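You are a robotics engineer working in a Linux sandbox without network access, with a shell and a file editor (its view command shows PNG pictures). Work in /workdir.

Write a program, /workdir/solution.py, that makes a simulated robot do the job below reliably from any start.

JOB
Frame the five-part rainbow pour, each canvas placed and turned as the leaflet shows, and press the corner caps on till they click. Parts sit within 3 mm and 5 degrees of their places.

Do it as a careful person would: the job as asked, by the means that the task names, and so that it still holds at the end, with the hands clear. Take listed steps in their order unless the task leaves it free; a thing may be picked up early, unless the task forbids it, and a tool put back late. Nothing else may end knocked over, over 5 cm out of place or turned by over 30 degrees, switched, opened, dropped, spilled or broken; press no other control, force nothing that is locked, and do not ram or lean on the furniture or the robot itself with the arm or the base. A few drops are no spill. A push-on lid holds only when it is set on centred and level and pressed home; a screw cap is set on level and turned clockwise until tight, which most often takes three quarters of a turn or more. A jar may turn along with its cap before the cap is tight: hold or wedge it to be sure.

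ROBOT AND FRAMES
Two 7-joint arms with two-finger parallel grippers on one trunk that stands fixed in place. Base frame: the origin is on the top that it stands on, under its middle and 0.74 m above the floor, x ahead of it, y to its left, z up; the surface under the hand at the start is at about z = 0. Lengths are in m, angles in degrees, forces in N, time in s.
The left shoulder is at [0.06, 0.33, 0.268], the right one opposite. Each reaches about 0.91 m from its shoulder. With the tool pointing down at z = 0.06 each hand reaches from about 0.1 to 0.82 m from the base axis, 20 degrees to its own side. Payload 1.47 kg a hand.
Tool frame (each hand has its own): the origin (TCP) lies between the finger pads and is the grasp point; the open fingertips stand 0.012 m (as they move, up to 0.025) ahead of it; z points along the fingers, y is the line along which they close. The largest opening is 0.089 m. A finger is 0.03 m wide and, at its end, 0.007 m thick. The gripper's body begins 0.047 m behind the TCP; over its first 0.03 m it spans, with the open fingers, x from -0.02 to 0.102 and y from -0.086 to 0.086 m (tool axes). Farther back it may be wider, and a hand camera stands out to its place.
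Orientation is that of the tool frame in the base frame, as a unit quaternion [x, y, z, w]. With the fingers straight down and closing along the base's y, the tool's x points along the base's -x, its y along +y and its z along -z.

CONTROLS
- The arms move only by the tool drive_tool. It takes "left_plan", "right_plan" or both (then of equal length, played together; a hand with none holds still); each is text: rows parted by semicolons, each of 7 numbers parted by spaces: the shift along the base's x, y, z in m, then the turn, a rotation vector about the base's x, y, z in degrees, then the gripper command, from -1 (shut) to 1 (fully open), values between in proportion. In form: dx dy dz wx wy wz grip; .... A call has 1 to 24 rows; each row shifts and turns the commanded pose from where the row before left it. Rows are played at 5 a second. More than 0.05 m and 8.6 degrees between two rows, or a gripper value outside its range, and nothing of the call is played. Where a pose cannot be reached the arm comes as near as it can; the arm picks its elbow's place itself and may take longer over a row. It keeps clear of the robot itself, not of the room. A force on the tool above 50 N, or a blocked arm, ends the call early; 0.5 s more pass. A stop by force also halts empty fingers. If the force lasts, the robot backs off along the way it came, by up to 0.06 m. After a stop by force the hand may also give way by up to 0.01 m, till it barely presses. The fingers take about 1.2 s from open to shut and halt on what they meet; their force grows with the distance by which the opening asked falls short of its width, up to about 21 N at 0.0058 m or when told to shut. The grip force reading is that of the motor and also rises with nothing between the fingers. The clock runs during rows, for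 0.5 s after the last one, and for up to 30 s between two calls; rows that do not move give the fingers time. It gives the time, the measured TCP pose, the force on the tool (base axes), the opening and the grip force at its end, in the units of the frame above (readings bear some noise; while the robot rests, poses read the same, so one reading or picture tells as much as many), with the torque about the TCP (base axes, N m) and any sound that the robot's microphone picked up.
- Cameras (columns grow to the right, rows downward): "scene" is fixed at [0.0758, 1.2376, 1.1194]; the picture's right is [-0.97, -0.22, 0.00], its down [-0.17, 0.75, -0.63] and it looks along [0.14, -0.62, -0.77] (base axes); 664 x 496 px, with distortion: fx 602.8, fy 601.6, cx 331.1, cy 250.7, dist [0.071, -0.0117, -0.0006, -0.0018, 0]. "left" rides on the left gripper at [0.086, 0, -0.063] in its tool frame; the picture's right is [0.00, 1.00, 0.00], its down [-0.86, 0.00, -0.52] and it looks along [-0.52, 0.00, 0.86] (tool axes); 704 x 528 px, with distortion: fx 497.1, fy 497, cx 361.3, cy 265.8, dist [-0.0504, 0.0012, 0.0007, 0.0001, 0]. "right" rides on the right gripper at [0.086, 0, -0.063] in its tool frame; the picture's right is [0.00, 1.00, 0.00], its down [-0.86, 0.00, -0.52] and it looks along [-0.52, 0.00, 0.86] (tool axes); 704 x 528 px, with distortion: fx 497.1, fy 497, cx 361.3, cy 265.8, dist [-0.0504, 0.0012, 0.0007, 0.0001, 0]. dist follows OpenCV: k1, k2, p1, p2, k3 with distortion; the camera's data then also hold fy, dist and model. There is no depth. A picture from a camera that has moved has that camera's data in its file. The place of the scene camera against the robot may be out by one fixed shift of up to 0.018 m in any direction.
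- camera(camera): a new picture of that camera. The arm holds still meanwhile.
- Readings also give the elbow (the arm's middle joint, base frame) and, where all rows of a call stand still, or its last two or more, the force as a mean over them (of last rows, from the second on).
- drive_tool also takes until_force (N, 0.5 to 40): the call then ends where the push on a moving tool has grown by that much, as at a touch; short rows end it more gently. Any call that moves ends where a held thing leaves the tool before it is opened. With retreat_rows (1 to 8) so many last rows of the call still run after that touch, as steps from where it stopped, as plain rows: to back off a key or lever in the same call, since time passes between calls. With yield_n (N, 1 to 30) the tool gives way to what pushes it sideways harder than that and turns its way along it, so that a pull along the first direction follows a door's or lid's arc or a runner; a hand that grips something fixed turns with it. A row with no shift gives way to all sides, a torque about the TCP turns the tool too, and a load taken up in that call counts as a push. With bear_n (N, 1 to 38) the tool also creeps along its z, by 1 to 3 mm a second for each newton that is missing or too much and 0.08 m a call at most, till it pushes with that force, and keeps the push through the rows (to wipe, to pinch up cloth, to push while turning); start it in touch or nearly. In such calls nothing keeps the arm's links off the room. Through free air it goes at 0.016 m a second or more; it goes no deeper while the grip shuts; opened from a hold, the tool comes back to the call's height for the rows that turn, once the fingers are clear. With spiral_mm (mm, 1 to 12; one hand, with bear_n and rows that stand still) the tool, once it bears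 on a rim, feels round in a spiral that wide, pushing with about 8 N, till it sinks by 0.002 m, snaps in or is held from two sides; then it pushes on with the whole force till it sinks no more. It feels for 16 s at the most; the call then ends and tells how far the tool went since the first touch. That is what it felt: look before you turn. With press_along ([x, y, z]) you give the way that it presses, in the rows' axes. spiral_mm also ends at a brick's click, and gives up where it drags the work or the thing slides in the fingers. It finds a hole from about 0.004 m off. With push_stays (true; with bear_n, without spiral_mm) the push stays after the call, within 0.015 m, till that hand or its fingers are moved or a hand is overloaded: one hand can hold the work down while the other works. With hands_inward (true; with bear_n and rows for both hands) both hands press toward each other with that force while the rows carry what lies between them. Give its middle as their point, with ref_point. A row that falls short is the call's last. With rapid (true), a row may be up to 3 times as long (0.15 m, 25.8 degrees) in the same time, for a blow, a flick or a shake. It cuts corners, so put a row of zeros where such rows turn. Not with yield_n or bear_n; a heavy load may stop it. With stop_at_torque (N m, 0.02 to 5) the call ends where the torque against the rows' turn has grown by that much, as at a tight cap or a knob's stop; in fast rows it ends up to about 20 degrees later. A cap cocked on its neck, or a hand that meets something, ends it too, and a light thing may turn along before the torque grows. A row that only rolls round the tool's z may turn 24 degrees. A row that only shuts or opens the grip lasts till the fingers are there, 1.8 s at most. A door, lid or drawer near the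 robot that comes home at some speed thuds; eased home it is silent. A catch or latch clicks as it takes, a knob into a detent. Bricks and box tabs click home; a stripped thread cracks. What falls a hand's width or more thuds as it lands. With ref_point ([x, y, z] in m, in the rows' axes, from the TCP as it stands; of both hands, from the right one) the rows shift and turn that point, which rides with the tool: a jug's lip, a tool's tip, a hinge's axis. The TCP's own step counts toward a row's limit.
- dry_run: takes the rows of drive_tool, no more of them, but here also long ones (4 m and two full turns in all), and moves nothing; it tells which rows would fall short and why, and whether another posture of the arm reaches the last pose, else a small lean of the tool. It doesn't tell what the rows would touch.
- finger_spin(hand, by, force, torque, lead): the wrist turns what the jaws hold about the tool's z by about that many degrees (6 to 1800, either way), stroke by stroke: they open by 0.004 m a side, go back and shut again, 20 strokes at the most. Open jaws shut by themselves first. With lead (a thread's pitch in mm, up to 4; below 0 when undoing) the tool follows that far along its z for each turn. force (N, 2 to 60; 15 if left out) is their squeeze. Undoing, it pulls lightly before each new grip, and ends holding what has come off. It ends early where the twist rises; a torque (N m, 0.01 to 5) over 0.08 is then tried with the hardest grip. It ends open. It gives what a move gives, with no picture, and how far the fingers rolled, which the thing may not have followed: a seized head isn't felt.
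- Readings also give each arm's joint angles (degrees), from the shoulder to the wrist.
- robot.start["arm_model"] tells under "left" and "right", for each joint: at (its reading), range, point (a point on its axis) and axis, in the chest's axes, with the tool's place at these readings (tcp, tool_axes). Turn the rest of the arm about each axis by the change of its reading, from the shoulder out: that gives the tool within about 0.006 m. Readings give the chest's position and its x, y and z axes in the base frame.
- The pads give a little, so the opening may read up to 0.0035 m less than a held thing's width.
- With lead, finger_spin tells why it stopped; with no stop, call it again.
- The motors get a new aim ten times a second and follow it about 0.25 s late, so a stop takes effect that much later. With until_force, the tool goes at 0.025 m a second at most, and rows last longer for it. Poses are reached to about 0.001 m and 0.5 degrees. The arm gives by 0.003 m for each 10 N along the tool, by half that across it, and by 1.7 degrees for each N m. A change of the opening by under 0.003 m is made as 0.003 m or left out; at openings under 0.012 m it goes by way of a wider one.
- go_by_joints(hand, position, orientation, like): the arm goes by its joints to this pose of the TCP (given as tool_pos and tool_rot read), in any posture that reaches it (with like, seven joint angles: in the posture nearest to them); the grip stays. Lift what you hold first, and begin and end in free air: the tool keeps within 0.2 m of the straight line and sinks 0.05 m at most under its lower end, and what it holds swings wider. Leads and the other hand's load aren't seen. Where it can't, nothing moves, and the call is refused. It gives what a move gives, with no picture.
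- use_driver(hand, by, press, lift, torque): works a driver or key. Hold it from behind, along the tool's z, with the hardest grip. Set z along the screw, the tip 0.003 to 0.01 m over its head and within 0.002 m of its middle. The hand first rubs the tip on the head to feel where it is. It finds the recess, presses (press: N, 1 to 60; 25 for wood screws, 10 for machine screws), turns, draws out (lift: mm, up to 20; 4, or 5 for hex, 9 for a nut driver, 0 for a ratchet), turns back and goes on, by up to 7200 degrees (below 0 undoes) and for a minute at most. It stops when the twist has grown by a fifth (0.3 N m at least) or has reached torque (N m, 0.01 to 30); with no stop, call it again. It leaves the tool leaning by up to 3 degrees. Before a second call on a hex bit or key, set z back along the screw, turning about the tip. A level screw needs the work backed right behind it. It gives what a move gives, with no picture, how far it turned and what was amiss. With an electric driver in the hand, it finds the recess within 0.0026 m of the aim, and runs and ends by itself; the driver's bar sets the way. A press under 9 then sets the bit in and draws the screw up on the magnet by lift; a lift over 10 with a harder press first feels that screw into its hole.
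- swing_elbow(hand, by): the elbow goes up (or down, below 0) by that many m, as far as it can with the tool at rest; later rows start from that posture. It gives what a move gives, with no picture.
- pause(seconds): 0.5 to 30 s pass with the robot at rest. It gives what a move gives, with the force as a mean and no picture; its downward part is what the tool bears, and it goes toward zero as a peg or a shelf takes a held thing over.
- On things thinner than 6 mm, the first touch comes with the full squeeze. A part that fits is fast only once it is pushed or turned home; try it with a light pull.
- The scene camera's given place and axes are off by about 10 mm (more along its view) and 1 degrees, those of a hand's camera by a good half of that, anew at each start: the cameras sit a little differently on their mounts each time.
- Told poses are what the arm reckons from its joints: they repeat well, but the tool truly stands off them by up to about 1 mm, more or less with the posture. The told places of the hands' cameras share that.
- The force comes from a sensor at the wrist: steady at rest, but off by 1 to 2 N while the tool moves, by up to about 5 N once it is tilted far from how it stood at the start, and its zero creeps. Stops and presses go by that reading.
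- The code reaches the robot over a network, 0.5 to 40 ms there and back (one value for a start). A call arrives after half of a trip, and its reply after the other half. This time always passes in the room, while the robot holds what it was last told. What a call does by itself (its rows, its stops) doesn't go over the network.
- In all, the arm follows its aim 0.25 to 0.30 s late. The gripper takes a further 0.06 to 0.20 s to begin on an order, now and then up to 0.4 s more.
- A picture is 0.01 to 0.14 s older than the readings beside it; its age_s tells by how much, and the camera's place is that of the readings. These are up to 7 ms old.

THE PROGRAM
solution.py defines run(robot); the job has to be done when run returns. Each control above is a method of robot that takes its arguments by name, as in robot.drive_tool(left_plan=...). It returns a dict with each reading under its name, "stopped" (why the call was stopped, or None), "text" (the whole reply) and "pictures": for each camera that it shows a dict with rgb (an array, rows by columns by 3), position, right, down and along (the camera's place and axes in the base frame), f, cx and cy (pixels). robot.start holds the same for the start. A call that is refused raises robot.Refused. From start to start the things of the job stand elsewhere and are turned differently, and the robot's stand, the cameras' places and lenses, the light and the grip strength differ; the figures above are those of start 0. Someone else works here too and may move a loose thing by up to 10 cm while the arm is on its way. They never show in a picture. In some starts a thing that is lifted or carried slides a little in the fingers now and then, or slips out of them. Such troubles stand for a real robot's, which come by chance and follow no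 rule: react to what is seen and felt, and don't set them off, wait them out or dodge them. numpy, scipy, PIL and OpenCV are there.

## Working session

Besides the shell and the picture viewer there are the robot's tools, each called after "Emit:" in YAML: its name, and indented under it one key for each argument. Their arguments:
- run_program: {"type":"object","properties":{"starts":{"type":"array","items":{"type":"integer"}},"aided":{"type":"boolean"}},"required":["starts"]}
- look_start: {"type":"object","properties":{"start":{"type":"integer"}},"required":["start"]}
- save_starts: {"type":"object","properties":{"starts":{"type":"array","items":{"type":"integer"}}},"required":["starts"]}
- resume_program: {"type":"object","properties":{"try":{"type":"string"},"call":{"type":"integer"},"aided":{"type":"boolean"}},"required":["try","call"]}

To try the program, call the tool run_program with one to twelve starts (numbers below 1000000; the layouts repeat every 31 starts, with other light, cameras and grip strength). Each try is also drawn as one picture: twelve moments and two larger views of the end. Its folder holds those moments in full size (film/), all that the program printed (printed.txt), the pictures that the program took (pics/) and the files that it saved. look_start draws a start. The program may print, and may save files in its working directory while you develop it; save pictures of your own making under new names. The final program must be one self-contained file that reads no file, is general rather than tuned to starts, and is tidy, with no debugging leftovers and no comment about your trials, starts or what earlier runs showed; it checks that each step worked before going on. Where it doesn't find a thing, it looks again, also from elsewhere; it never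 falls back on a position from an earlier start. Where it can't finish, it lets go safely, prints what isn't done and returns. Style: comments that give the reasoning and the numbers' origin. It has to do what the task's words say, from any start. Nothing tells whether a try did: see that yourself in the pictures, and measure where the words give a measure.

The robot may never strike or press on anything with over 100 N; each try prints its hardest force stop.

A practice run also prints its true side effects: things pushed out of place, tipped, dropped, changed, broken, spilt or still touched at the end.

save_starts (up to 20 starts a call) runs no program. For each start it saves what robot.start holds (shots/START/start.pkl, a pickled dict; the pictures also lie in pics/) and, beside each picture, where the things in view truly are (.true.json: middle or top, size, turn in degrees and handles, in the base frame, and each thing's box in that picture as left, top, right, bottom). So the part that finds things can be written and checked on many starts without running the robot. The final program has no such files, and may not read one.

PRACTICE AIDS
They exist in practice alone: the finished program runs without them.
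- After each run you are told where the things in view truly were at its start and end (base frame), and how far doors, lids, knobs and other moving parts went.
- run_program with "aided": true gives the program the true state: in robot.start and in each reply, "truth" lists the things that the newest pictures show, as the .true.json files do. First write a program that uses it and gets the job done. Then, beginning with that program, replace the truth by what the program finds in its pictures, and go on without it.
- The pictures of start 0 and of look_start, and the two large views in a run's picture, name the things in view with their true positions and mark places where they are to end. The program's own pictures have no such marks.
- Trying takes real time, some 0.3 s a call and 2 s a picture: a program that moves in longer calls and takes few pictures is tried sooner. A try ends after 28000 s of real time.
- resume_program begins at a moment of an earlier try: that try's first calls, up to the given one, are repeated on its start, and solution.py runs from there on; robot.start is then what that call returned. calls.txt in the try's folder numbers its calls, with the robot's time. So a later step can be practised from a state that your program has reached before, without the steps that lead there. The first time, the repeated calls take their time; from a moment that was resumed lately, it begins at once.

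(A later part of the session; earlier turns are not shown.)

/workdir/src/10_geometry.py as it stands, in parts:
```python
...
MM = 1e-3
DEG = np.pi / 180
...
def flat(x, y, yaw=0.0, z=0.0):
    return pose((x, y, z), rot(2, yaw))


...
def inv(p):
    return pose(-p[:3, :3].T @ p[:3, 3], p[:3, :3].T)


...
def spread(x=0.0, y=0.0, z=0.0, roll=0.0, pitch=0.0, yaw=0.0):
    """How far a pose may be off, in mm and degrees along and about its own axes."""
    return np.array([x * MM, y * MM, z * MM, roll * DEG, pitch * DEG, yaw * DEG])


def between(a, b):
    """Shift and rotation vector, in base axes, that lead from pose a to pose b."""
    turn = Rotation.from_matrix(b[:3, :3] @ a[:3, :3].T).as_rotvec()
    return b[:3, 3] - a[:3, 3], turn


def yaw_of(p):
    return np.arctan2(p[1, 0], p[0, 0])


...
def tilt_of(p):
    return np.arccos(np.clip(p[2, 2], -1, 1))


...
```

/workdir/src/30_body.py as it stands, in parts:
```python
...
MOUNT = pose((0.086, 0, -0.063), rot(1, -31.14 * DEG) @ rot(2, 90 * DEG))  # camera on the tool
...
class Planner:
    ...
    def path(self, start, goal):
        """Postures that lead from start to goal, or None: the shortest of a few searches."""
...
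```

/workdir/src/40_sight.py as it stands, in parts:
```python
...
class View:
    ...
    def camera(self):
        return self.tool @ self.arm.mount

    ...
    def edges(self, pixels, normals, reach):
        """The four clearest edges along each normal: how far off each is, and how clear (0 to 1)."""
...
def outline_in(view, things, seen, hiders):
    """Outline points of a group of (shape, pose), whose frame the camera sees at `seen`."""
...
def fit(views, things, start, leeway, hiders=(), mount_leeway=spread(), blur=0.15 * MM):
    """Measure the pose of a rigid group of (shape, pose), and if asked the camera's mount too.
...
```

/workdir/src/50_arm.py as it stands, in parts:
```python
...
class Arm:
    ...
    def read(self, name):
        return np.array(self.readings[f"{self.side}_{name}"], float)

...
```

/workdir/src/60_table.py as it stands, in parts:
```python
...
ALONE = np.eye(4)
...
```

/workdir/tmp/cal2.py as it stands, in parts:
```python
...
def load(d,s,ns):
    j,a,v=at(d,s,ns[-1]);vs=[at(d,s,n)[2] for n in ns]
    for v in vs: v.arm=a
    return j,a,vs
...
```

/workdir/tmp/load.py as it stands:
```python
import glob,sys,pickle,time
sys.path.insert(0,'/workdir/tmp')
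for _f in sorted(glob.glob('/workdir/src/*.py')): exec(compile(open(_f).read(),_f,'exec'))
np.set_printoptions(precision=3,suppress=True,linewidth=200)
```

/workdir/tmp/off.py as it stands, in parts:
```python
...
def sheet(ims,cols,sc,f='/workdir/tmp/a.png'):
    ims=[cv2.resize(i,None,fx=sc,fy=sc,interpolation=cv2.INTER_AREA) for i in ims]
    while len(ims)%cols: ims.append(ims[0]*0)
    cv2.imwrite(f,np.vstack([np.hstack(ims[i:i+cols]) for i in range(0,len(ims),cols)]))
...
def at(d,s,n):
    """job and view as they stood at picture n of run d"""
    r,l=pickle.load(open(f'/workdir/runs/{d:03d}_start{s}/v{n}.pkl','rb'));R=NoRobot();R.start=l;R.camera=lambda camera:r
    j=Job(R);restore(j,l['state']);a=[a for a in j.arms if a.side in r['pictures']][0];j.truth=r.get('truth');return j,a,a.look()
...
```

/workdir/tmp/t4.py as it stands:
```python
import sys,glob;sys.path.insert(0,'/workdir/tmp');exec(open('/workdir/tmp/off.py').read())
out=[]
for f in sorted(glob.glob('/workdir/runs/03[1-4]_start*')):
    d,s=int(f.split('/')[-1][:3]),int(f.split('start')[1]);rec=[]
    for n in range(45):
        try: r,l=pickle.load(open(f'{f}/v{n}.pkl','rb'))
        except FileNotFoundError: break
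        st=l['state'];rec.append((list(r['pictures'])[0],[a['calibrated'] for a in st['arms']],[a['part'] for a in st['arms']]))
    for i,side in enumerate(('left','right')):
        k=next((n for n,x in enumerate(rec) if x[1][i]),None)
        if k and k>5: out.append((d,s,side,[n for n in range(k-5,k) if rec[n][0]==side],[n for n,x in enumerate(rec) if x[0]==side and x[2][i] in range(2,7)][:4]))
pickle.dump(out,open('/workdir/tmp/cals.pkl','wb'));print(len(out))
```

```bash
cd /workdir; cat tmp/off.py | head -60; cat tmp/cal2.py; cat tmp/t1.py | head -40
```

```text
exec(open('/workdir/tmp/load.py').read())
from lay import layout
class FA:
    def __init__(s,side): s.side=side;s.mount=MOUNT.copy();s.chain=Chain(side);s.calibrated=False
def mkview(pic,l,arm):
    h=arm.side;arm.pose=pose(l[h+'_tool_pos'],Rotation.from_quat(l[h+'_tool_rot']).as_matrix());arm.width=l[h+'_grip_width'];B=[]
    for s in('left','right'):
        c=Chain(s);b=list(zip(c.balls(np.array(l[s+'_joint angles'])*DEG*c.signs,l[s+'_grip_width']),RADII));B+=b[:-9] if s==h else b
    return View(pic,arm,B)
def loadview(f,arms):
    r,l=pickle.load(open(f,'rb'));h=list(r['pictures'])[0];return mkview(r['pictures'][h],l,arms[h])
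PAL=np.zeros((256,3),'u1')
for i in range(256):
    cs=[c for b,c in((PLAIN,(200,200,200)),(DARK,(70,70,70)),(WOOD,(40,100,170)),(RED,(0,0,255)),(YELLOW,(0,255,255)),(GREEN,(0,200,0)),(BLUE,(255,0,0)),(PURPLE,(200,0,160))) if i&b]
    if cs: PAL[i]=np.mean(cs,0)
def draw(im,v,shape,T,col=(0,255,0)):
    u=outline_in(v,[(shape,np.eye(4))],inv(v.camera)@T,[])[1]
    for p in u: cv2.circle(im,tuple(np.rint(p).astype(int)),1,col,-1)
def sheet(ims,cols,sc,f='/workdir/tmp/a.png'):
    ims=[cv2.resize(i,None,fx=sc,fy=sc,interpolation=cv2.INTER_AREA) for i in ims]
    while len(ims)%cols: ims.append(ims[0]*0)
    cv2.imwrite(f,np.vstack([np.hstack(ims[i:i+cols]) for i in range(0,len(ims),cols)]))
def tname(t): return t['name'].replace(' mini','').replace('frame ','').replace('corner ','').replace('backboard','board').replace('masking ','')
exec(open('/workdir/tmp/dev_head.py').read())
class NoRobot:
    class Refused(Exception): pass
def at(d,s,n):
    """job and view as they stood at picture n of run d"""
    r,l=pickle.load(open(f'/workdir/runs/{d:03d}_start{s}/v{n}.pkl','rb'));R=NoRobot();R.start=l;R.camera=lambda camera:r
    j=Job(R);restore(j,l['state']);a=[a for a in j.arms if a.side in r['pictures']][0];j.truth=r.get('truth');return j,a,a.look()
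def zoom(v,things,c,half=80,sc=4):
    u=np.clip(np.rint(v.pixels(np.array([c]))[0]).astype(int),half,np.array(v.size)-half)-half
    im=cv2.resize(v.rgb[u[1]:u[1]+2*half,u[0]:u[0]+2*half,::-1],None,fx=sc,fy=sc,interpolation=cv2.INTER_CUBIC)
    for p in outline_in(v,things,inv(v.camera),[])[1]: cv2.circle(im,tuple(np.rint((p-u+.5)*sc-.5).astype(int)),1,(0,255,0),-1)
    return im
import sys;sys.path.insert(0,'/workdir/tmp');exec(open('/workdir/tmp/off.py').read())
U=spread(1,1,1,1,1,1)
def load(d,s,ns):
    j,a,v=at(d,s,ns[-1]);vs=[at(d,s,n)[2] for n in ns]
    for v in vs: v.arm=a
    return j,a,vs
def mnt(a): return np.concatenate(between(np.eye(4),inv(MOUNT)@a.mount))/U
if __name__=='__main__':
  for d,s,ns in((46,42,range(4,9)),(46,59,range(4,9))):
    j,a,vs=load(d,s,ns);T=j.table;b0=T.board.pose;tb=[t for t in j.truth if 'board' in t['name']][0];print(tb['centre'],tb['yaw'],b0[:3,3]/MM,yaw_of(b0)/DEG)
    for z in(-18,-9,0,9,18):
      for roll in (0,.5):
        a.mount=MOUNT@pose((0,0,z*MM));T.board.pose=b0;t=time.time()
        for scale in (1,1,.5):
            r=T.measure(T.board,vs,scale*spread(5,5,yaw=1),mount_leeway=scale*spread(4,4,8,.5,.5,roll));a.mount=a.mount@r.mount;T.board.pose=r.pose
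        print(z,roll,'%.2f'%r.share,mnt(a),r.pose[:2,3]/MM,'%.2f %.1fs'%(yaw_of(r.pose)/DEG,time.time()-t))
import sys;sys.path.insert(0,'/workdir/tmp');exec(open('/workdir/tmp/off.py').read());U=spread(1,1,1,1,1,1)
ims=[]
for n,name in ((30,'blue canvas'),(50,'green canvas'),(85,'long rail'),(150,'short rail'),(174,'cap'),(180,'cap')):
    j,a,v=at(46,59,n);im=v.rgb[...,::-1].copy()
    if a.part: P=v.tool@a.hold;p=a.part
    else: p=min([p for p in j.table.parts if p.name==name and p.pose is not None],key=lambda p:norm(p.pose[:2,3]-v.tool[:2,3]));P=p.pose
    t=min([t for t in j.truth if tname(t)==name],key=lambda t:norm(P[:3,3]-t['centre']))
    r=j.table.measure(p,[v],p.leeway(2.5,.5),P);r2=j.table.measure(p,[v],p.leeway(2.5,3),P)
    print(n,name,t['centre'],t['yaw'],t['size'],'belief',P[:3,3]/MM,'%.2f'%r.share,'free z %.2f'%r2.share,r2.pose[:3,3]/MM)
    draw(im,v,p.shape,r.pose);ims.append(im)
sheet(ims,3,.6)
```

```bash
cd /workdir && cut -c1-150 runs/046_start59/log.txt | head -70
```

```text
   v-1 advance call 0 t 0.00
Setback: the left camera's pictures of the board do not agree
   v8 advance call 28 t 38.50
Setback: the left camera's pictures of the board do not agree
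   v14 advance call 40 t 55.00
   v29 == blue canvas left 0.24 0.00
Setback: the blue canvas is no longer where it was
   v30 advance call 76 t 105.70
   v34 match blue canvas [202.17 567.42  -0.74] 0.99 [1. 1. 1. 1. 1. 1.]
   v34 examined 0.90 0 [199.03 567.13   0.44] 40.91 0.26
   v34 advance call 85 t 115.80
   v34 == blue canvas left 0.25 0.00
   v36 hold 0.97 [-0.26  1.16 -0.71  0.01  0.21  0.01]
   v36 board 0.67 [-1.77  1.07  0.5  -0.17]
   v36 alone 0.64 [ 0.04 -0.01  0.07 -0.02] [285.7  210.91   0.57] -104.67
   v37 hold 0.94 [ 0.07  0.   -0.    0.02  0.1   0.01]
   v37 board 0.39 [-0.44 -0.48 -0.38 -0.48]
   v37 pushed 0.46
Setback: the board is no longer where it was
   v37 advance call 99 t 133.60
   v38 hold 0.98 [-0.18 -0.02  0.18  0.02 -0.1   0.01]
   v40 == blue canvas left 0.14 0.00
   v42 hold 0.75 [-0.88  0.88 -0.34  0.    0.32  0.01]
   v42 slid 0.73 [-0.8   0.88  0.08  0.01  0.95  0.02]
   v42 board 0.65 [ 1.56 -0.14  0.22 -0.25]
   v42 alone 0.64 [ 0.02  0.    0.   -0.01] [287.33 211.08   0.23] -105.14
   v43 hold 0.77 [ 0.35  0.23 -0.44 -0.    0.31  0.  ]
   v43 slid 0.84 [0.12 0.03 0.72 0.   0.98 0.  ]
   v43 board 0.87 [ 0.37 -0.44 -0.   -0.18]
   v43 alone 0.87 [ 0.01  0.    0.01 -0.01] [287.71 210.64   0.23] -105.33
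   v43 down [-0.57 -0.31  9.35]
   v44 board 0.83 [-0.01  0.43 -0.17  0.07]
   v44 alone 0.64 [-0.25  0.38  0.09 -0.06] [287.45 211.45   0.15] -105.32
   v44 seat blue canvas 0.86 [ 0.3  -0.83  0.35  0.    0.    0.01]
   v44 advance call 132 t 179.30
   v44 == yellow canvas left 0.26 0.00
Setback: the yellow canvas is no longer where it was
   v45 advance call 134 t 182.00
   v49 match yellow canvas [377.68 559.01   2.75] 0.02 [1. 1. 1. 1. 1. 1.]
   v49 examined 0.79 0 [376.25 562.12   1.24] 176.37 1.13
   v49 advance call 143 t 192.00
   v49 == green canvas right 0.31 0.00
Setback: the green canvas is no longer where it was
   v50 advance call 146 t 196.00
   v54 match green canvas [ 491.94 -167.33    1.38] 0.05 [1. 1. 1. 1. 1. 1.]
   v54 examined 0.86 0 [ 490.64 -168.34    0.32] -60.48 0.91
   v54 advance call 155 t 205.90
   v54 == red canvas left 0.41 0.00
Setback: the red canvas is no longer where it was
   v55 advance call 161 t 218.00
   v60 match red canvas [ 312.75 -161.81    0.  ] 0.00 [1. 1. 1. 1. 1. 1.]
   v60 examined 0.99 0 [ 315.63 -160.67    0.27] 161.61 0.36
   v60 advance call 179 t 243.50
   v60 == red canvas left 0.36 0.00
   v62 hold 0.74 [ 0.34  0.79  0.31 -0.   -0.02  0.03]
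   v62 slid 0.99 [ 0.91  1.13 -0.8   0.01  0.17  0.05]
   v62 board 0.81 [-1.98 -1.45 -0.19  0.14]
   v62 alone 0.55 [ 0.08 -0.02 -0.01  0.01] [285.55 209.98  -0.05] -105.17
   v63 hold 0.94 [0.03 0.01 0.   0.01 0.03 0.01]
   v63 board 1.00 [-0.54 -0.61 -0.2   0.06]
   v63 alone 0.94 [-0.01  0.01  0.01  0.  ] [284.92 209.4   -0.23] -105.11
   v63 down [0.28 0.38 9.53]
   v64 board 0.69 [-0.18  0.89  0.16  0.14]
   v64 alone 0.60 [ 0.34  0.01  0.09 -0.07] [285.08 210.3    0.03] -105.04
   v64 seat red canvas 0.75 [-0.52 -0.39  0.65  0.    0.    0.03]
   v64 advance call 201 t 275.00
   v64 == green canvas right 0.66 0.00
Setback: the fingers did not close on the green canvas
   v65 advance call 208 t 286.20
   v69 match green canvas [ 412.83 -189.71    0.27] 2.66 [1. 1. 1. 1. 1. 1.]
```

```bash
cd /workdir && cat > tmp/t2.py <<'E'
import sys;sys.path.insert(0,'/workdir/tmp');exec(open('/workdir/tmp/off.py').read());U=spread(1,1,1,1,1,1)
np.set_printoptions(precision=2,suppress=True,linewidth=200)
d,s=int(sys.argv[1]),int(sys.argv[2])
for n in range(int(sys.argv[3]),int(sys.argv[4])):
    j,a,v=at(d,s,n);r,l=pickle.load(open(f'/workdir/runs/{d:03d}_start{s}/v{n}.pkl','rb'));pic=list(r['pictures'].values())[0]
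    tb=[t for t in j.truth if 'board' in t['name']]
    if not tb: continue
    tb=tb[0];P=flat(*tb['centre'][:2],tb['yaw']*DEG)
    a.mount=MOUNT.copy()
    for sc in (1,1,.5):
        res=fit([v],[(j.table.board.shape,ALONE)],P,spread(.3,.3,.1,yaw=.1),mount_leeway=sc*spread(4,4,8,.6,.6,.6));a.mount=a.mount@res.mount
    print(n,a.side,'%.2f'%res.share,np.concatenate(between(np.eye(4),inv(MOUNT)@a.mount))/U,'age %.3f'%pic.get('age_s',0),'yaw %.0f tilt %.0f z %.0f'%(yaw_of(v.tool)/DEG,180-tilt_of(v.tool)/DEG,v.camera[2,3]/MM),tb['centre'],tb['yaw'],pic['f'],pic['cx'])
E
python3 tmp/t2.py 46 59 4 28
```

```text
4 left 0.97 [-3.15  3.71  7.79  0.16 -0.62  0.56] age 0.051 yaw -169 tilt 31 z 371 [0.287, 0.21, 0.02] -105.0 497.1 361.3
5 left 0.81 [-1.9  -0.97  7.04 -0.69 -0.7   0.37] age 0.043 yaw -164 tilt 15 z 191 [0.287, 0.21, 0.02] -105.0 497.1 361.3
6 left 0.93 [-3.36  1.28  6.6   0.04 -0.21  0.62] age 0.029 yaw -84 tilt 15 z 212 [0.287, 0.21, 0.02] -105.0 497.1 361.3
7 left 0.75 [-2.15  0.12  7.1  -0.76 -0.46  0.77] age 0.041 yaw 26 tilt 15 z 191 [0.287, 0.21, 0.02] -105.0 497.1 361.3
8 left 0.96 [-0.92 -2.06  7.47 -1.02 -0.41  0.78] age 0.048 yaw 21 tilt 15 z 329 [0.287, 0.21, 0.02] -105.0 497.1 361.3
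9 left 0.87 [ 0.43  0.42  8.58 -0.5  -0.29  0.93] age 0.041 yaw -0 tilt 31 z 522 [0.287, 0.21, 0.02] -105.0 497.1 361.3
10 left 0.94 [-4.8   2.61  6.99  0.12 -0.36  0.53] age 0.029 yaw -122 tilt 31 z 372 [0.287, 0.21, 0.02] -105.0 497.1 361.3
11 left 0.93 [-2.51  0.31  7.35 -0.33 -0.52  0.45] age 0.050 yaw -162 tilt 15 z 191 [0.287, 0.21, 0.02] -105.0 497.1 361.3
12 left 0.91 [-4.55  0.29  6.41 -0.18  0.03  0.64] age 0.047 yaw -82 tilt 15 z 211 [0.287, 0.21, 0.02] -105.0 497.1 361.3
13 left 0.78 [-4.12  0.75  7.51 -0.69  0.11  0.73] age 0.028 yaw 28 tilt 15 z 190 [0.287, 0.21, 0.02] -105.0 497.1 361.3
14 left 0.95 [-1.26 -1.58  7.74 -0.97 -0.34  0.81] age 0.040 yaw 23 tilt 15 z 329 [0.287, 0.21, 0.02] -105.0 497.1 361.3
15 left 0.89 [ 0.31  0.19  8.21 -0.48 -0.23  0.94] age 0.026 yaw -0 tilt 31 z 522 [0.287, 0.21, 0.02] -105.0 497.1 361.3
16 left 0.96 [-4.73  2.39  7.25  0.11 -0.36  0.52] age 0.037 yaw -122 tilt 31 z 371 [0.287, 0.21, 0.02] -105.0 497.1 361.3
17 left 0.87 [-2.46  0.14  7.34 -0.35 -0.61  0.41] age 0.025 yaw -162 tilt 15 z 191 [0.287, 0.21, 0.02] -105.0 497.1 361.3
18 left 0.94 [-4.19  0.39  6.69 -0.11 -0.02  0.63] age 0.045 yaw -82 tilt 15 z 211 [0.287, 0.21, 0.02] -105.0 497.1 361.3
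19 left 0.75 [-4.71  0.87  7.6  -0.6   0.25  0.73] age 0.037 yaw 27 tilt 15 z 190 [0.287, 0.21, 0.02] -105.0 497.1 361.3
20 left 0.97 [-0.34 -2.35  7.91 -1.07 -0.42  0.79] age 0.035 yaw 23 tilt 15 z 329 [0.287, 0.21, 0.02] -105.0 497.1 361.3
21 right 0.94 [ 2.44 -5.84  5.37 -0.47 -0.5   0.45] age 0.024 yaw -5 tilt 0 z 342 [0.287, 0.21, 0.02] -105.0 497.1 361.3
22 right 0.92 [ 2.29 -3.23  5.85 -0.17 -0.57  0.59] age 0.019 yaw -15 tilt 0 z 176 [0.287, 0.21, 0.02] -105.0 497.1 361.3
23 right 0.88 [ 1.91 -3.87  4.97 -0.07 -0.75  0.51] age 0.050 yaw 35 tilt 15 z 212 [0.287, 0.21, 0.02] -105.0 497.1 361.3
24 right 0.90 [ 3.95 -5.77  4.65 -0.02 -1.09  0.4 ] age 0.045 yaw 145 tilt 15 z 192 [0.287, 0.21, 0.02] -105.0 497.1 361.3
25 right 0.98 [ 2.37 -1.65  6.02  0.72 -0.72  0.51] age 0.030 yaw 125 tilt 31 z 333 [0.287, 0.21, 0.02] -105.0 497.1 361.3
26 left 0.89 [-1.71  0.44  6.67 -0.01 -0.18  0.76] age 0.047 yaw -30 tilt 31 z 547 [0.287, 0.21, 0.02] -105.0 497.1 361.3
27 right 0.94 [-0.58 -2.78  5.21  0.19 -0.39  0.4 ] age 0.019 yaw 90 tilt 31 z 515 [0.287, 0.21, 0.02] -105.0 497.1 361.3
```

```bash
cd /workdir && cat > tmp/t3.py <<'E'
import sys;sys.path.insert(0,'/workdir/tmp');exec(open('/workdir/tmp/off.py').read());U=spread(1,1,1,1,1,1)
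np.set_printoptions(precision=2,suppress=True,linewidth=200)
d,s=int(sys.argv[1]),int(sys.argv[2]);ims=[]
for n in map(int,sys.argv[3].split(',')):
    j,a,v=at(d,s,n)
    tb=[t for t in j.truth if 'board' in t['name']][0];P=flat(*tb['centre'][:2],tb['yaw']*DEG)
    a.mount=MOUNT.copy();B=[(j.table.board.shape,ALONE)]
    for sc in (1,1,.5):
        res=fit([v],B,P,spread(.3,.3,.1,yaw=.1),mount_leeway=sc*spread(4,4,8,.6,.6,.6));a.mount=a.mount@res.mount
    pts,px,nr,_=outline_in(v,B,inv(v.camera)@res.pose,[])
    pl,cl=v.edges(px,nr,5);k=(cl/(1+(pl/2.5)**2)).argmax(1);off=pl[np.arange(len(k)),k];c=cl[np.arange(len(k)),k]
    im=v.rgb[...,::-1].copy()
    for p,nn,o,cc in zip(px,nr,off,c):
        cv2.line(im,tuple(np.rint(p).astype(int)),tuple(np.rint(p+10*o*nn).astype(int)),(0,255,0) if cc>.15 and abs(o)<1 else (0,0,255) if cc>.15 else (255,0,255),1)
    ims.append(im)
sheet(ims,2,1)
E
python3 tmp/t3.py 46 59 7,5,6,8
```

```text
(no output)
```

View /workdir/tmp/a.png

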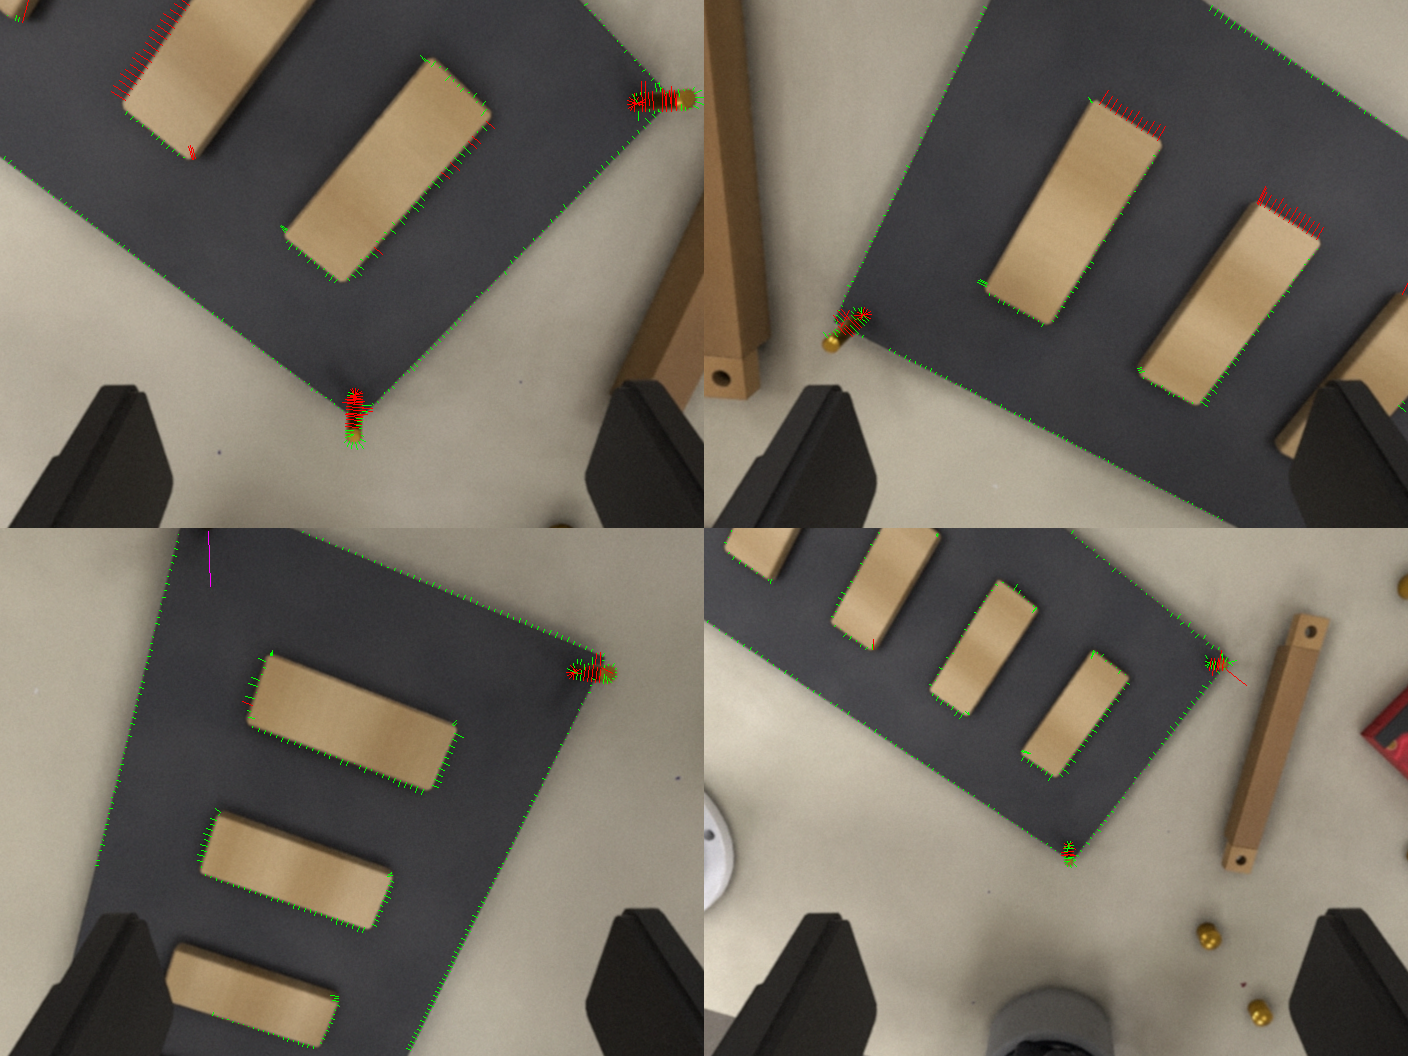

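```bash
cd /workdir; cat src/80_job.py
```

```text
# ---------------------------------------------------------------- fitting the parts

# How high over its seat a part first meets its block or pins, and the turns that leave it alike.
ENTRY = {"canvas": BLOCK_TOP - BOARD_TOP, "long rail": PIN_TOP - BOARD_TOP,
         "short rail": PIN_TOP - BOARD_TOP - RAIL_HEIGHT / 2,
         "cap": PIN_TOP - BOARD_TOP - RAIL_HEIGHT}
# How high over its seat the firm grip ends. A canvas only sinks over its block once it has sprung back
# from the grip; a cap slips on freely till 2 mm are left, and would then slide in the fingers.
RELEASE = {"canvas": ENTRY["canvas"] - MM, "long rail": 0.5 * MM, "short rail": 0.5 * MM,
           "cap": 2.5 * MM}
ALIKE = {"canvas": (0,), "long rail": (0, 180), "short rail": (0, 180), "cap": range(0, 360, 30)}
PROUD = 1.5 * MM  # a cap stands this high till it is pressed
# Circles (x, y, radius) round the arms' columns and the mast in which no hand can stand upright.
CROWDED = np.array([(*BASES[0], 0.165), (*BASES[1], 0.165), (0, 0, 0.125)])
# How far past its entry a part is eased by feel, and where (mm) it is tried while it bears on
# something. A cap: on a spiral with 1.2 mm between its points and its turns. A rail: to and fro
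# across it, which also swings its second hole about the pin that the first has found.
EASED = {"long rail": 0.012, "short rail": 0.014, "cap": 0.0055}
SPIRAL = [0.19 * a * rot(2, a)[0, :2] for a in np.sqrt(12.6 * np.arange(1, 20))]
ZIGZAG = [(along, across) for along in (0, 1.2, -1.2) for across in (1, 2, 0.7, -0.7, -2, -1, 0)]


class Assembly(Handling):
    """Sets parts into their seats on the board."""

    def places(self, part, seat):
        return [self.table.board.pose @ seat.pose @ flat(0, 0, turn * DEG)
                for turn in ALIKE[part.kind]]

    def sight(self, arm, on_board):
        """Measure the held part and the board in one picture, so that the camera's own errors
        drop out, and return the part's place."""
        view, table = arm.look(), self.table
        if not self.check_hold(arm, view):
            raise Setback(f"the {arm.part.name} does not lie in the fingers as it should")
        self.check_board(view)
        place = table.board.pose @ on_board
        if arm.part.kind == "cap":  # by now, little but the pin itself shows of the board
            pin = fit([view], [(PIN_END, ALONE)], place, spread(1, 1))
            trace("pin", pin.share, (inv(place) @ pin.pose)[:3, 3] / MM, pin.pose[:3, 3] / MM)
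            if pin.share > 0.6:
                place = pin.pose
        return place

    def set_in(self, arm, seat, place):
        part, on_board = arm.part, inv(self.table.board.pose) @ place
        self.hover(arm, part, Grasp(0, inv(arm.hold)), place)
        place = self.sight(arm, on_board)
        outward = np.sign(on_board[:2, 1] @ on_board[:2, 3])  # for a rail, along its y
        for along in (0, 0) if part.kind == "cap" else (0, 0, 2, -2):
            arm.drive(raised(place, ENTRY[part.kind] + 0.014) @ inv(arm.hold))  # pin just in sight
            place = entered = self.sight(arm, on_board) @ flat(along * MM, 0)
            if part.kind != "canvas":  # a block's rounded edges take a canvas from 2 mm off
                probes = SPIRAL if part.kind == "cap" else np.multiply(ZIGZAG, (1, outward))
                entered = self.ease(arm, place, probes)
            if entered is not None:
                break
        else:
            raise Setback(f"the {part.name} does not find its way onto the pins")
        arm.feel(raised(entered, RELEASE[part.kind]) @ inv(arm.hold), 6)
        height = (inv(place) @ arm.pose @ arm.hold)[2, 3]
        trace("down", (inv(place) @ arm.pose @ arm.hold)[:3, 3] / MM)
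        if height > RELEASE[part.kind] + 3.5 * MM:
            raise Setback(f"the {part.name} does not go down into its place")
        if part.kind == "canvas":  # let go here, it might tip off its block as it springs back
            arm.grip(LIGHT_HOLD)
            arm.play(still=3)
            arm.play([raised(arm.aim, -5 * MM)], 0.002)
            arm.aim = arm.pose
        if part.kind == "long rail":  # set outward against its pins, it leaves the short rails room
            arm.drive(pose(1.6 * MM * outward * place[:3, 1]) @ arm.aim)
        self.let_go(arm, raised(place, PROUD * (part.kind == "cap")))
        view = arm.look()
        seat.part, self.table.seated[part] = part, inv(self.table.board.pose) @ part.pose
        self.check_board(view)
        self.check_seat(seat, [view])

    def ease(self, arm, place, probes):
        """Ease the held part onto its pins; returns the place at which it went on, or None.

        A hole takes its pin from about 0.7 mm off, and the arm misses its aim by nearly as much.
        So the part goes down 2 mm at a time, and whenever it bears on something, it is rubbed
        about under a push of 3 N till it hangs free again. Rubbing also eases the load, so it has
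        only found its way when the next step down is free as well.
        """
        kind, tried, at, down, was_free = arm.part.kind, 0, place, 2.2 * MM, True
        free = arm.line_up(raised(place, ENTRY[kind] + 3.5 * MM) @ inv(arm.hold))
        trace("above", (inv(place) @ arm.pose @ arm.hold)[:2, 3] / MM, yaw_of(inv(place) @ arm.pose @ arm.hold) / DEG)
        while down < EASED[kind]:
            load = arm.weigh(raised(at, ENTRY[kind] - down) @ inv(arm.hold)) - free
            trace("peck", tried, down / MM, (inv(raised(place, ENTRY[kind])) @ arm.pose @ arm.hold)[:3, 3] / MM, load[:3] @ place[:3, :3], load[3:] @ place[:3, 1])
            # Resting, the readings scatter by 0.3 N and 0.03 N m. A pin that the hole's wall leans
            # on bears some load by friction. One end of a rail shows best by its torque: it bears
            # only 1 N before the rail swings in the fingers.
            most = 1 + 0.5 * norm(load[:2])
            if load[2] < most and (kind == "cap" or abs(load[3:] @ place[:3, 1]) < 0.08 * most):
                at = pose(0.3 * MM * load[:3] * (1, 1, 0)) @ at  # eased off the wall
                if was_free:
                    place, tried = at, 0
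                was_free, down = True, down + 2 * MM
            elif tried < len(probes):
                was_free, at = False, place @ flat(*MM * probes[tried])
                tried, down = tried + 1, down + 0.4 * MM * np.clip(3 - load[2], -2, 2)
            else:
                arm.drive(raised(at, ENTRY[kind] + 3.5 * MM) @ inv(arm.hold))
                return None
        return at

    def check_seat(self, seat, views):
        """Make sure that a part lies in its seat, in case of doubt by more pictures from close by."""
        part, table = seat.part, self.table
        place = part.pose
        for _ in range(2):
            views = views or self.frame_views(carry(place, part.shape.rim(0.1, 0.01)),
                                              0.16 + part.shape.half.max())
            several = len(views) > 1  # a single picture cannot tell height from place
            result = table.measure(part, views, part.leeway(1.2, 2 if several else 0.6, several),
                                   place, blur=0.3 * MM)
            trace("seat", part.name, result.share, np.concatenate(between(place, result.pose)) / spread(1, 1, 1, 1, 1, 1))
            upside_down = part.kind == "canvas" and any(is_reversed(view, place) for view in views)
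            part.pose, views = result.pose, None
            if result.share > 0.5 and not upside_down and self.count_in(part, seat):
                return
        self.count_out(seat)
        table.lose(part)
        raise Setback(f"the {part.name} is not seen to sit in its place")

    def frame_views(self, points, distance):
        """Pictures from several sides, each camera's place corrected by where it sees the frame."""
        board, views = self.table.board, []
        for view in self.table.look_round(points, distance):
            result = self.table.measure(board, [view], spread(2, 2, 1, yaw=0.3))
            if result.share > 0.45:
                view.tool = board.pose @ inv(result.pose) @ view.tool
                views.append(view)
        if not views:
            self.table.lose(board)
            raise Setback("the board is no longer where it was")
        return views

    def inspect(self, seats):
        """Go over a finished step and the canvases: setting one part in may unsettle another."""
        board = self.table.board
        views = self.frame_views(carry(board.pose, grid(span(0.17, 5), span(0.04, 2), 0.02)), 0.36)
        for seat in seats:
            seat.checked = False
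            self.check_seat(seat, views)
            seat.checked = True

    def count_in(self, part, seat):
        """Take a part as seated if no corner of it is more than the task's 3 mm off."""
        table, proud = self.table, PROUD * (part.kind == "cap" and not seat.pressed)
        corners = box_corners(part.shape.centre, part.shape.half * (UP if part.kind == "cap" else 1))
        for place in self.places(part, seat):
            play = inv(raised(place, proud)) @ part.pose
            if not part.quarters and norm(carry(play, corners) - corners).max() < 3 * MM:
                x, y = np.clip(play[:2, 3], -0.6 * MM, 0.6 * MM)  # all that blocks and pins allow
                seat.part, part.pose = part, place @ flat(x, y, z=proud)
                table.seated[part] = inv(table.board.pose) @ part.pose
                return True
        return False

    def count_out(self, seat):
        del self.table.seated[seat.part]
        seat.part, seat.pressed, seat.checked = None, False, False

    def make_room(self, seats):
        """If these seats lie too close to the robot for a hand, or a rail would rub on it, slide
        the frame off by as little as will do, holding it by the middle canvas. Tells whether it did."""
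        table, board = self.table, self.table.board
        places = np.array([(board.pose @ seat.pose)[:2, 3] for seat in seats])
        shifts = grid(np.arange(0, 0.24, 0.01), span(0.12, 25), 0)
        apart = norm((shifts[:, None, :2] + places)[:, :, None] - CROWDED[:, :2])
        rims = shifts[:, None] + carry(board.pose, board.shape.rim(0.02, PIN_TOP))
        lack = np.maximum((CROWDED[:, 2] - apart).max((1, 2)), 0.025 - table.room.gaps(rims).min(1))
        lack = np.maximum(lack, 0) + 0.05 * norm(shifts)
        better = [k for k in np.argsort(lack) if lack[k] < lack[np.argmin(norm(shifts))] - 0.012]
        shift = next((shifts[k] for k in better if table.slides_freely(shifts[k])), None)
        handle = next((part for part in table.seated if part.colour == COLOURS[2]), None)
        if shift is None or handle is None:
            return False
        _, arm, grasp, _ = self.best_move(handle, [handle.pose], [pose(shift) @ handle.pose],
                                          ways=top_grasps(handle))
        if arm is None:
            return False
        trace("== slide", arm.side, shift / MM, grasp.cost)
        arm.grip(GRIPS["canvas"].loose)
        self.hover(arm, handle, grasp, handle.pose)
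        self.check_board(arm.look())
        self.close_on(arm, handle, grasp, GRIPS["canvas"].tight)
        try:
            arm.drive(pose(shift) @ arm.aim, step=0.005, until_force=20)
        finally:
            table.put(board, flat(*(arm.pose - handle.pose @ grasp.tool)[:2, 3]) @ board.pose)
            arm.grip(GRIPS["canvas"].loose)
        arm.withdraw()
        self.check_board(arm.look())
        return True

    def press(self, seat):
        """Press a cap home with the shut fingertips, harder and harder till it clicks."""
        cap = seat.part
        _, arm, way, _ = self.best_move(cap, [cap.pose], ways=presses(cap))
        if arm is None:
            raise Setback("no arm gets at a cap to press it")
        arm.grip(GRIPS["cap"].loose)
        self.hover(arm, cap, way, cap.pose)
        view = arm.look()
        self.check_board(view)
        seen = self.table.measure(cap, [view], spread(1, 1, 0.5))
        goal = (seen.pose if seen.share > 0.6 else cap.pose) @ way.tool
        arm.grip(0)
        high, clicks = arm.aim, arm.clicks
        arm.drive(raised(goal, 0.01))
        free, force, top = arm.line_up(raised(goal, 4 * MM))[:3], np.zeros(3), goal
        # Push fits take up to 35 N, and the robot stops by itself at 50 N. The arm gives by
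        # 0.4 mm a newton along the tool; giving way sideways keeps the push straight.
        for _ in range(20):
            goal = pose((*(0.12 * MM * force[:2]), -min(2.5, 0.4 * (45 - norm(force))) * MM)) @ goal
            force = arm.weigh(goal)[:3] - free
            trace("press", way.cost, (arm.pose - top)[:3, 3] / MM, force)
            if norm(force) > (15 if arm.clicks > clicks else 42):  # after the click, quite home
                break
        arm.drive(raised(arm.pose, 6 * MM), high)
        if arm.clicks == clicks:
            raise Setback("a cap did not click")
        seat.pressed = True
        self.table.seated[cap] = seat.pose


# ---------------------------------------------------------------- the job

PATIENCE = 20  # steps in a row without progress; a cap that falls on its head takes seven or more


class Job:
    def __init__(self, robot):
        self.room, readings = Room(), dict(robot.start)
        self.arms = [Arm(robot, side, self.room, readings) for side in ("left", "right")]
        self.arms[0].other, self.arms[1].other = self.arms[::-1]
        self.room.widen(np.vstack([arm.balls() for arm in self.arms]))
        self.table = Table(self.arms, self.room)
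        self.hands = Assembly(self.table)
        self.steps = leaflet_steps()
        self.surveyed, self.vain_searches = False, collections.Counter()

    def open_seats(self):
        """The seats still to be done in the leaflet's earliest unfinished step."""
        steps = ([seat for seat in step if not seat.done] for step in self.steps)
        return next((seats for seats in steps if seats), [])

    def progress(self):
        return sum(bool(seat.part) + seat.filled + seat.done for step in self.steps for seat in step)

    def survey(self):
        table = self.table
        if self.room.leaflet is None:  # till it is found, the hands stay above its height
            for arm in self.arms:
                arm.drive(raised(arm.aim, max(LEAFLET[2] + 0.07 - arm.aim[2, 3], 0)), step=0.04)
        self.find_board()
        for arm in self.arms:
            if not arm.calibrated:
                table.calibrate(arm)
        table.search(table.parts, reuse=True)
        self.surveyed = True

    def find_board(self):
        board = self.table.board
        if board.pose is None:
            if not self.table.search([board]):
                raise Setback("the board or the leaflet is not to be found")
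            # The bare board is the same both ways round: its top is the side toward the leaflet's.
            if not self.table.seated and abs(wrap(yaw_of(inv(self.room.leaflet) @ board.pose))) > np.pi / 2:
                self.table.put(board, board.pose @ flat(0, 0, np.pi))

    def advance(self):
        """Do the next thing that the state of the table calls for."""
        table, hands = self.table, self.hands
        hands.begin_step()
        for arm in self.arms:
            self.free_hand(arm)
        if not self.surveyed:
            self.survey()
        self.find_board()
        seats = [seat for seat in self.open_seats() if not seat.filled]
        loose = [part for part in table.parts if part not in table.seated]
        parts = [part for part in loose if part.name in [seat.name for seat in seats]]
        capped = [seat for seat in seats if seat.part]
        lost = [part for part in loose if part.strayed or part in parts and part.pose is None]
        inside = [part for part in loose if part.pose is not None and table.in_frame(part)]
        if lost:
            self.find(lost[0], seats)
        elif inside:
            self.take_out(inside[0])
        elif not seats:
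            hands.inspect(list(dict.fromkeys(self.steps[0] + self.open_seats())))
        elif capped:
            hands.press(capped[0])
        elif not parts:
            raise Setback(f"a {seats[0].name} is missing")
        else:  # what has fallen may lie in the way of the rest, so it goes first
            fallen = [part for part in parts if part.quarters or part.pose[2, 3] != 0]
            if fallen or not hands.make_room(seats):
                self.bring(fallen or parts, seats)

    def find(self, part, seats):
        around = self.table.board.pose if part.last_seen is None else part.last_seen
        if not self.table.search([part], around[:2, 3]):
            part.last_seen = around  # the next search reckons with its lying any way up
            self.vain_searches[part] += 1
            if self.vain_searches[part] == 3:  # the rest is done without it, as far as that goes
                self.table.parts.remove(part)
            raise Setback(f"a {part.name} is not to be found")
        for seat in seats:  # it may have fallen into place
            if seat.name == part.name and not seat.part:
                self.hands.count_in(part, seat)

    def take_out(self, part):
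        """Get a fallen part out of the frame. Canvases that hem a cap in have to come out first."""
        hands = self.hands
        if part.kind == "cap" and hands.best_move(part, [part.pose])[0] > 12:
            gaps = [(box_gap(carry(inv(p.pose), part.pose[:3, 3]), 0, p.shape.half), p)
                    for p in self.table.known() if p.kind == "canvas"]
            _, part = min(gaps + [(0.025, part)], key=first)
        for seat in self.steps[0]:
            if seat.part is part:
                hands.count_out(seat)
        hands.shift(part, [grasp for grasp in grasps(part) if grasp.cost == 0])

    def bring(self, parts, seats):
        """Take the handiest of these parts to its seat, or a step on its way there."""
        hands = self.hands
        for part in parts:
            if part.quarters:
                return hands.turn_up(part)
        pairs = [(part, seat) for part in parts for seat in seats if part.name == seat.name]
        moves = [hands.best_move(part, [part.pose], hands.places(part, seat)) for part, seat in pairs]
        (cost, arm, grasp, places), (part, seat) = min(zip(moves, pairs), key=lambda m: m[0][0])
        if cost > 3:
            take = hands.best_move(part, [part.pose])
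            give = hands.best_move(part, hands.places(part, seat))
            trace("relay?", cost, take[0], give[0])
            if give[1] is None:
                raise Setback(f"no arm gets at the place of the {part.name}")
            if cost > min(take[0], 5) + give[0] + 3:  # worth laying it down and taking it anew
                return hands.shift(part, [give[2]], give[1])
        trace("==", part.name, arm.side, cost, grasp.cost)
        hands.pick(arm, part, grasp)
        return hands.set_in(arm, seat, places[1])

    def free_hand(self, arm):
        """After a setback: lift the hand clear, and lay down what it still holds."""
        if arm.part and not arm.holds:
            arm.part.last_seen, arm.part = arm.pose, None
        if not arm.part and arm.opening < arm.width - MM:
            arm.grip(arm.width + 0.01)
        if arm.pose[2, 3] < 0.085:
            arm.drive(raised(arm.aim, 0.1 - arm.aim[2, 3]))
        if arm.part:
            place = self.hands.free_place(arm.part, [(arm, [Grasp(0, inv(arm.hold))])])
            self.hands.lay_down(arm, place)

    def finish(self):
        for arm in self.arms:
            try:
                self.free_hand(arm)
                arm.travel(arm.rest(ASIDE))
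            except (Setback, arm.robot.Refused) as setback:
                print("While clearing the hands:", setback)
        left = [seat.name for step in self.steps for seat in step if not seat.done]
        print("Not done: " + ", ".join(left) if left else "The frame is finished.")


def run(robot):
    job = Job(robot)
    best, tries = 0, 0
    while job.open_seats() and tries < PATIENCE:
        try:
            job.advance()
        except Exception as setback:  # also a refused call, or a picture that allows no fit
            print("Setback:", setback)
            job.hands.note_setback()
        progress = job.progress()
        best, tries = max(best, progress), 0 if progress > best else tries + 1
    job.finish()
```

```bash
cd /workdir; cat tmp/dev_head.py tmp/e_job.py tmp/load.py; grep -n "def leeway" -A12 src/20_kit.py; grep -n "def viewpoint" -A32 src/50_arm.py; grep -n "def look" -A8 src/50_arm.py
```

```text
# ======== DEV
import pickle, time
np.set_printoptions(precision=2, suppress=True, linewidth=200)
TRUTH={};NV=[0];JOB=[]
def allparts(t): return [t.board,t.tape]+t.parts
def dump(j):
    P=allparts(j.table);ix=lambda p:None if p is None else P.index(p)
    return dict(parts=[(p.pose,p.last_seen,p.quarters) for p in P],seated={ix(p):o for p,o in j.table.seated.items()},top=j.table.top,room=dict(j.room.__dict__),surveyed=j.surveyed,
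      arms=[dict(mount=a.mount,calibrated=a.calibrated,aim=a.aim,opening=a.opening,hold=a.hold,part=ix(a.part),refused=list(a.refused)) for a in j.arms],seats=[(ix(s.part),s.pressed,s.checked) for st in j.steps for s in st])
def restore(j,d):
    P=allparts(j.table);ob=lambda i:None if i is None else P[i]
    for p,(a,b,*q) in zip(P,d['parts']):
        p.pose,p.last_seen=a,b
        if q and q[0]: p.tip(q[0])
    j.table.seated={P[i]:o for i,o in d['seated'].items()};j.table.top=d['top'];j.room.__dict__.update(d['room']);j.room.set_leaflet(j.room.leaflet);j.room.widen([p.pose[:3,3] for p in j.table.parts if p.pose is not None] or [UP]);'open' in d['room'] and j.room.widen(d['top']);j.surveyed=d['surveyed']
    for a,x in zip(j.arms,d['arms']): a.__dict__.update(x);a.part=ob(x['part'])
    for s,(i,pr,*c) in zip([s for st in j.steps for s in st],d['seats']): s.part,s.pressed,s.checked=ob(i),pr,bool(c and c[0])
def tname(t): return t['name'].replace(' mini','').replace('frame ','').replace('corner ','').replace('backboard','board').replace('masking ','')
class Spy:
    def __init__(s,r): s.r=r;s.start=r.start;s.Refused=r.Refused;s.last=r.start;s.n=0
    def __getattr__(s,k):
        def f(**a):
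            try: r=getattr(s.r,k)(**a)
            except s.Refused as e: print('   REFUSED',k,np.round(a.get('position',0),3),np.round(a.get('like',0)),'from',s.last[a.get('hand','left')+'_joint angles'],str(e)[:200]);raise
            s.n+=1
            if k=='camera':
                pickle.dump((r,dict(s.last,state=dump(JOB[0]) if JOB else None,call=s.n)),open(f'v{NV[0]}.pkl','wb'));NV[0]+=1
                for t in r.get('truth') or []: TRUTH[tname(t),tuple(t['centre'])]=t
            else:
                s.last=r;h=a.get('hand') or ('left' if 'left_plan' in a else 'right')
                open('moves.txt','a').write(' '.join(map(str,(s.n,r['clock'],k[:5],h[0],r[h+'_tool_pos'],'w',r[h+'_grip_width'],'g',r[h+'_grip_force'],'F',r[h+'_force'],r.get('heard') or '',(r['stopped'] or '')[:70])))+'\n')
            return r
        return f
def setup(robot):
    robot=Spy(robot);room=Room();rd=dict(robot.start);arms=[Arm(robot,s,room,rd) for s in('left','right')];arms[0].other,arms[1].other=arms[::-1]
    room.widen([a.pose[:3,3] for a in arms]);return robot,room,arms,Table(arms,room)
def report(table):
    o=[]
    for p in [table.board]+table.parts:
        c=[t for (n,_),t in TRUTH.items() if n==p.name]
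        if p.pose is None: o.append(p.name+' MISSING')
        elif c:
            e=min(norm(p.pose[:2,3]-t['centre'][:2]) for t in c);o.append('%.1f'%(e/MM) if e<.003 else '%s OFF %.0f'%(p.name,e/MM))
    print('errors',' '.join(o))
def trace(*a): print('   v%d'%(NV[0]-1),*[('%.2f'%x if isinstance(x,float) else x) for x in a])
def begin(robot):
    robot,room,arms,table=setup(robot)
    for a in arms: a.drive(raised(a.aim,max(0.34-a.aim[2,3],0)))
    table.search([table.board])
    for a in arms:
        table.calibrate(a);d=inv(MOUNT)@a.mount;print(d[:3,3]/MM,between(np.eye(4),d)[1]/DEG,table.board.pose[:2,3]/MM,yaw_of(table.board.pose)/DEG)
    table.search(table.parts,reuse=True);print('views',NV[0],'clock',robot.last['clock']);report(table)
    if abs(wrap(yaw_of(table.board.pose)-yaw_of(room.leaflet)))>np.pi/2: table.put(table.board,table.board.pose@flat(0,0,np.pi))
    return robot,room,arms,table
def extra(l): return [x for x in l['text'].split('\n') if not x.startswith(('left_','right_','chest','clock')) and 'allow' not in x]
_run=run;_init=Job.__init__;_adv=Job.advance;STATES={}
def init(j,robot):
    import glob
    _init(j,robot);JOB[:]=[j]
    if robot.start['clock']>1:  # resumed: newest state that was saved at this clock and pose
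        for f in sorted(glob.glob('/workdir/runs/*/states.pkl'))[::-1]:
            c=[d for (t,l,r),d in pickle.load(open(f,'rb')).items() if abs(t-robot.start['clock'])<15 and norm(np.array(l+r)-(robot.start['left_tool_pos']+robot.start['right_tool_pos']))<.002]
            if c: restore(j,c[-1]);print('resumed from',f);break
        else: raise SystemExit('no state')
def adv(j):
    l=j.arms[0].readings;STATES[l['clock'],tuple(l['left_tool_pos']),tuple(l['right_tool_pos'])]=dump(j);pickle.dump(STATES,open('states.pkl','wb'))
    trace('advance call',j.arms[0].robot.n,'t',l['clock'])
    try: return _adv(j)
    except (Setback,j.arms[0].robot.Refused): raise
    except Exception:
        import traceback,sys;traceback.print_exc(file=sys.stdout);raise
Job.__init__=init;Job.advance=adv
def run(robot):
    import io,sys,traceback
    out=sys.stdout;sys.stdout=open('log.txt','w',buffering=1);t=time.process_time()
    if 'left_tool_pos' not in robot.start: robot.start=robot.pause(seconds=.5)
    try: _run(Spy(robot))
    except Exception: traceback.print_exc(file=sys.stdout)
    sys.stdout=out;L=[l for l in open('log.txt').read().split('\n') if l and not l.startswith(('   v','   REF','A view'))];print('\n'.join(l[:110] for l in L[-6:]),'cpu %.0f'%(time.process_time()-t))
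import glob,sys,pickle,time
sys.path.insert(0,'/workdir/tmp')
for _f in sorted(glob.glob('/workdir/src/*.py')): exec(compile(open(_f).read(),_f,'exec'))
np.set_printoptions(precision=3,suppress=True,linewidth=200)
79:    def leeway(self, mm, up=0.0, tilts=False):
80-        """The spread of a pose whose ends may be so many mm off on the level, and so many up."""
81-        roll, pitch = np.minimum(up * MM / self.shape.half[1::-1] / DEG, 5) * tilts
82-        yaw = min(mm * MM / self.shape.half.max() / DEG, 12)
83-        return spread(mm, mm, up, roll, pitch, 0 if self.round else yaw)
84-
85-
86-class Seat:
87-    """A place on the board, in the board's frame, and the part that sits there."""
88-
89-    def __init__(self, name, x, y, z, yaw=0.0):
90-        self.name, self.pose, self.part = name, flat(x, y, yaw, z), None
91-        self.pressed = self.checked = False
194:    def viewpoint(self, points, distance, headings, tilts=(31, 15, 0, 48, -14)):
195-        """Cost, posture and pose of the best place to see the points from, or None.
196-
197-        A heading is the way from the TCP to its camera. The tool is tilted about the line along
198-        which it closes; at 31 degrees the camera looks straight down.
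199-        """
200-        planner, middle, offers = self.planner(OPEN, other_rests=ASIDE), np.mean(points, 0), []
201-        for heading, tilt, far in itertools.product(headings, tilts, (1, 0.8, 1.25)):
202-            camera = pose(turn=rot(2, heading + np.pi) @ rot(1, tilt * DEG) @ FINGERS_DOWN) @ MOUNT
203-            # The aim lies a little above the picture's middle, away from the fingers.
204-            camera[:3, 3] = middle - far * distance * camera[:3, :3] @ (0, -0.12, 1)
205-            x, y, z = carry(inv(camera), points).T
206-            framed = (np.abs(x) < np.where(y > 0.1 * z, 0.26, 0.64) * z) & (np.abs(y) < 0.48 * z)
207-            rays = np.linspace(points, camera[:3, 3], 24)[1:]
208-            blocked = (self.room.gaps(rays, unknown=False).min(0) < 0.004) | (
209-                norm(rays[..., None, :] - planner.other) < RADII + 0.015).any((0, 2)) | (
210-                norm(rays - self.chain.shoulder) < 0.08).any(0)
211-            missed = np.mean(~framed | blocked)
212-            if missed < 0.7:
213-                offers.append((10 * missed + 2 * (missed > 0) + (abs(tilt - 28) / 35) ** 2
214-                               + 2 * abs(far - 1), camera @ inv(MOUNT)))
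215-        best = None
216-        for cost, tool in sorted(offers, key=first):
217-            if best and cost > best[0]:
218-                break
219-            posture = planner.posture(tool, CARRY_HEIGHT + 0.01, ROOMY + 0.01)
220-            if posture is not None and strain(posture) < 2:  # no picture is worth a flipped wrist
221-                cost += 0.6 * strain(posture) + 0.15 * np.abs(posture - self.posture).max()
222-                if best is None or cost < best[0]:
223-                    best = cost, posture, tool
224-        return best
191:    def look(self):
192-        return View(self.robot.camera(camera=self.side)["pictures"][self.side], self)
193-
194-    def viewpoint(self, points, distance, headings, tilts=(31, 15, 0, 48, -14)):
195-        """Cost, posture and pose of the best place to see the points from, or None.
196-
197-        A heading is the way from the TCP to its camera. The tool is tilted about the line along
198-        which it closes; at 31 degrees the camera looks straight down.
199-        """
```

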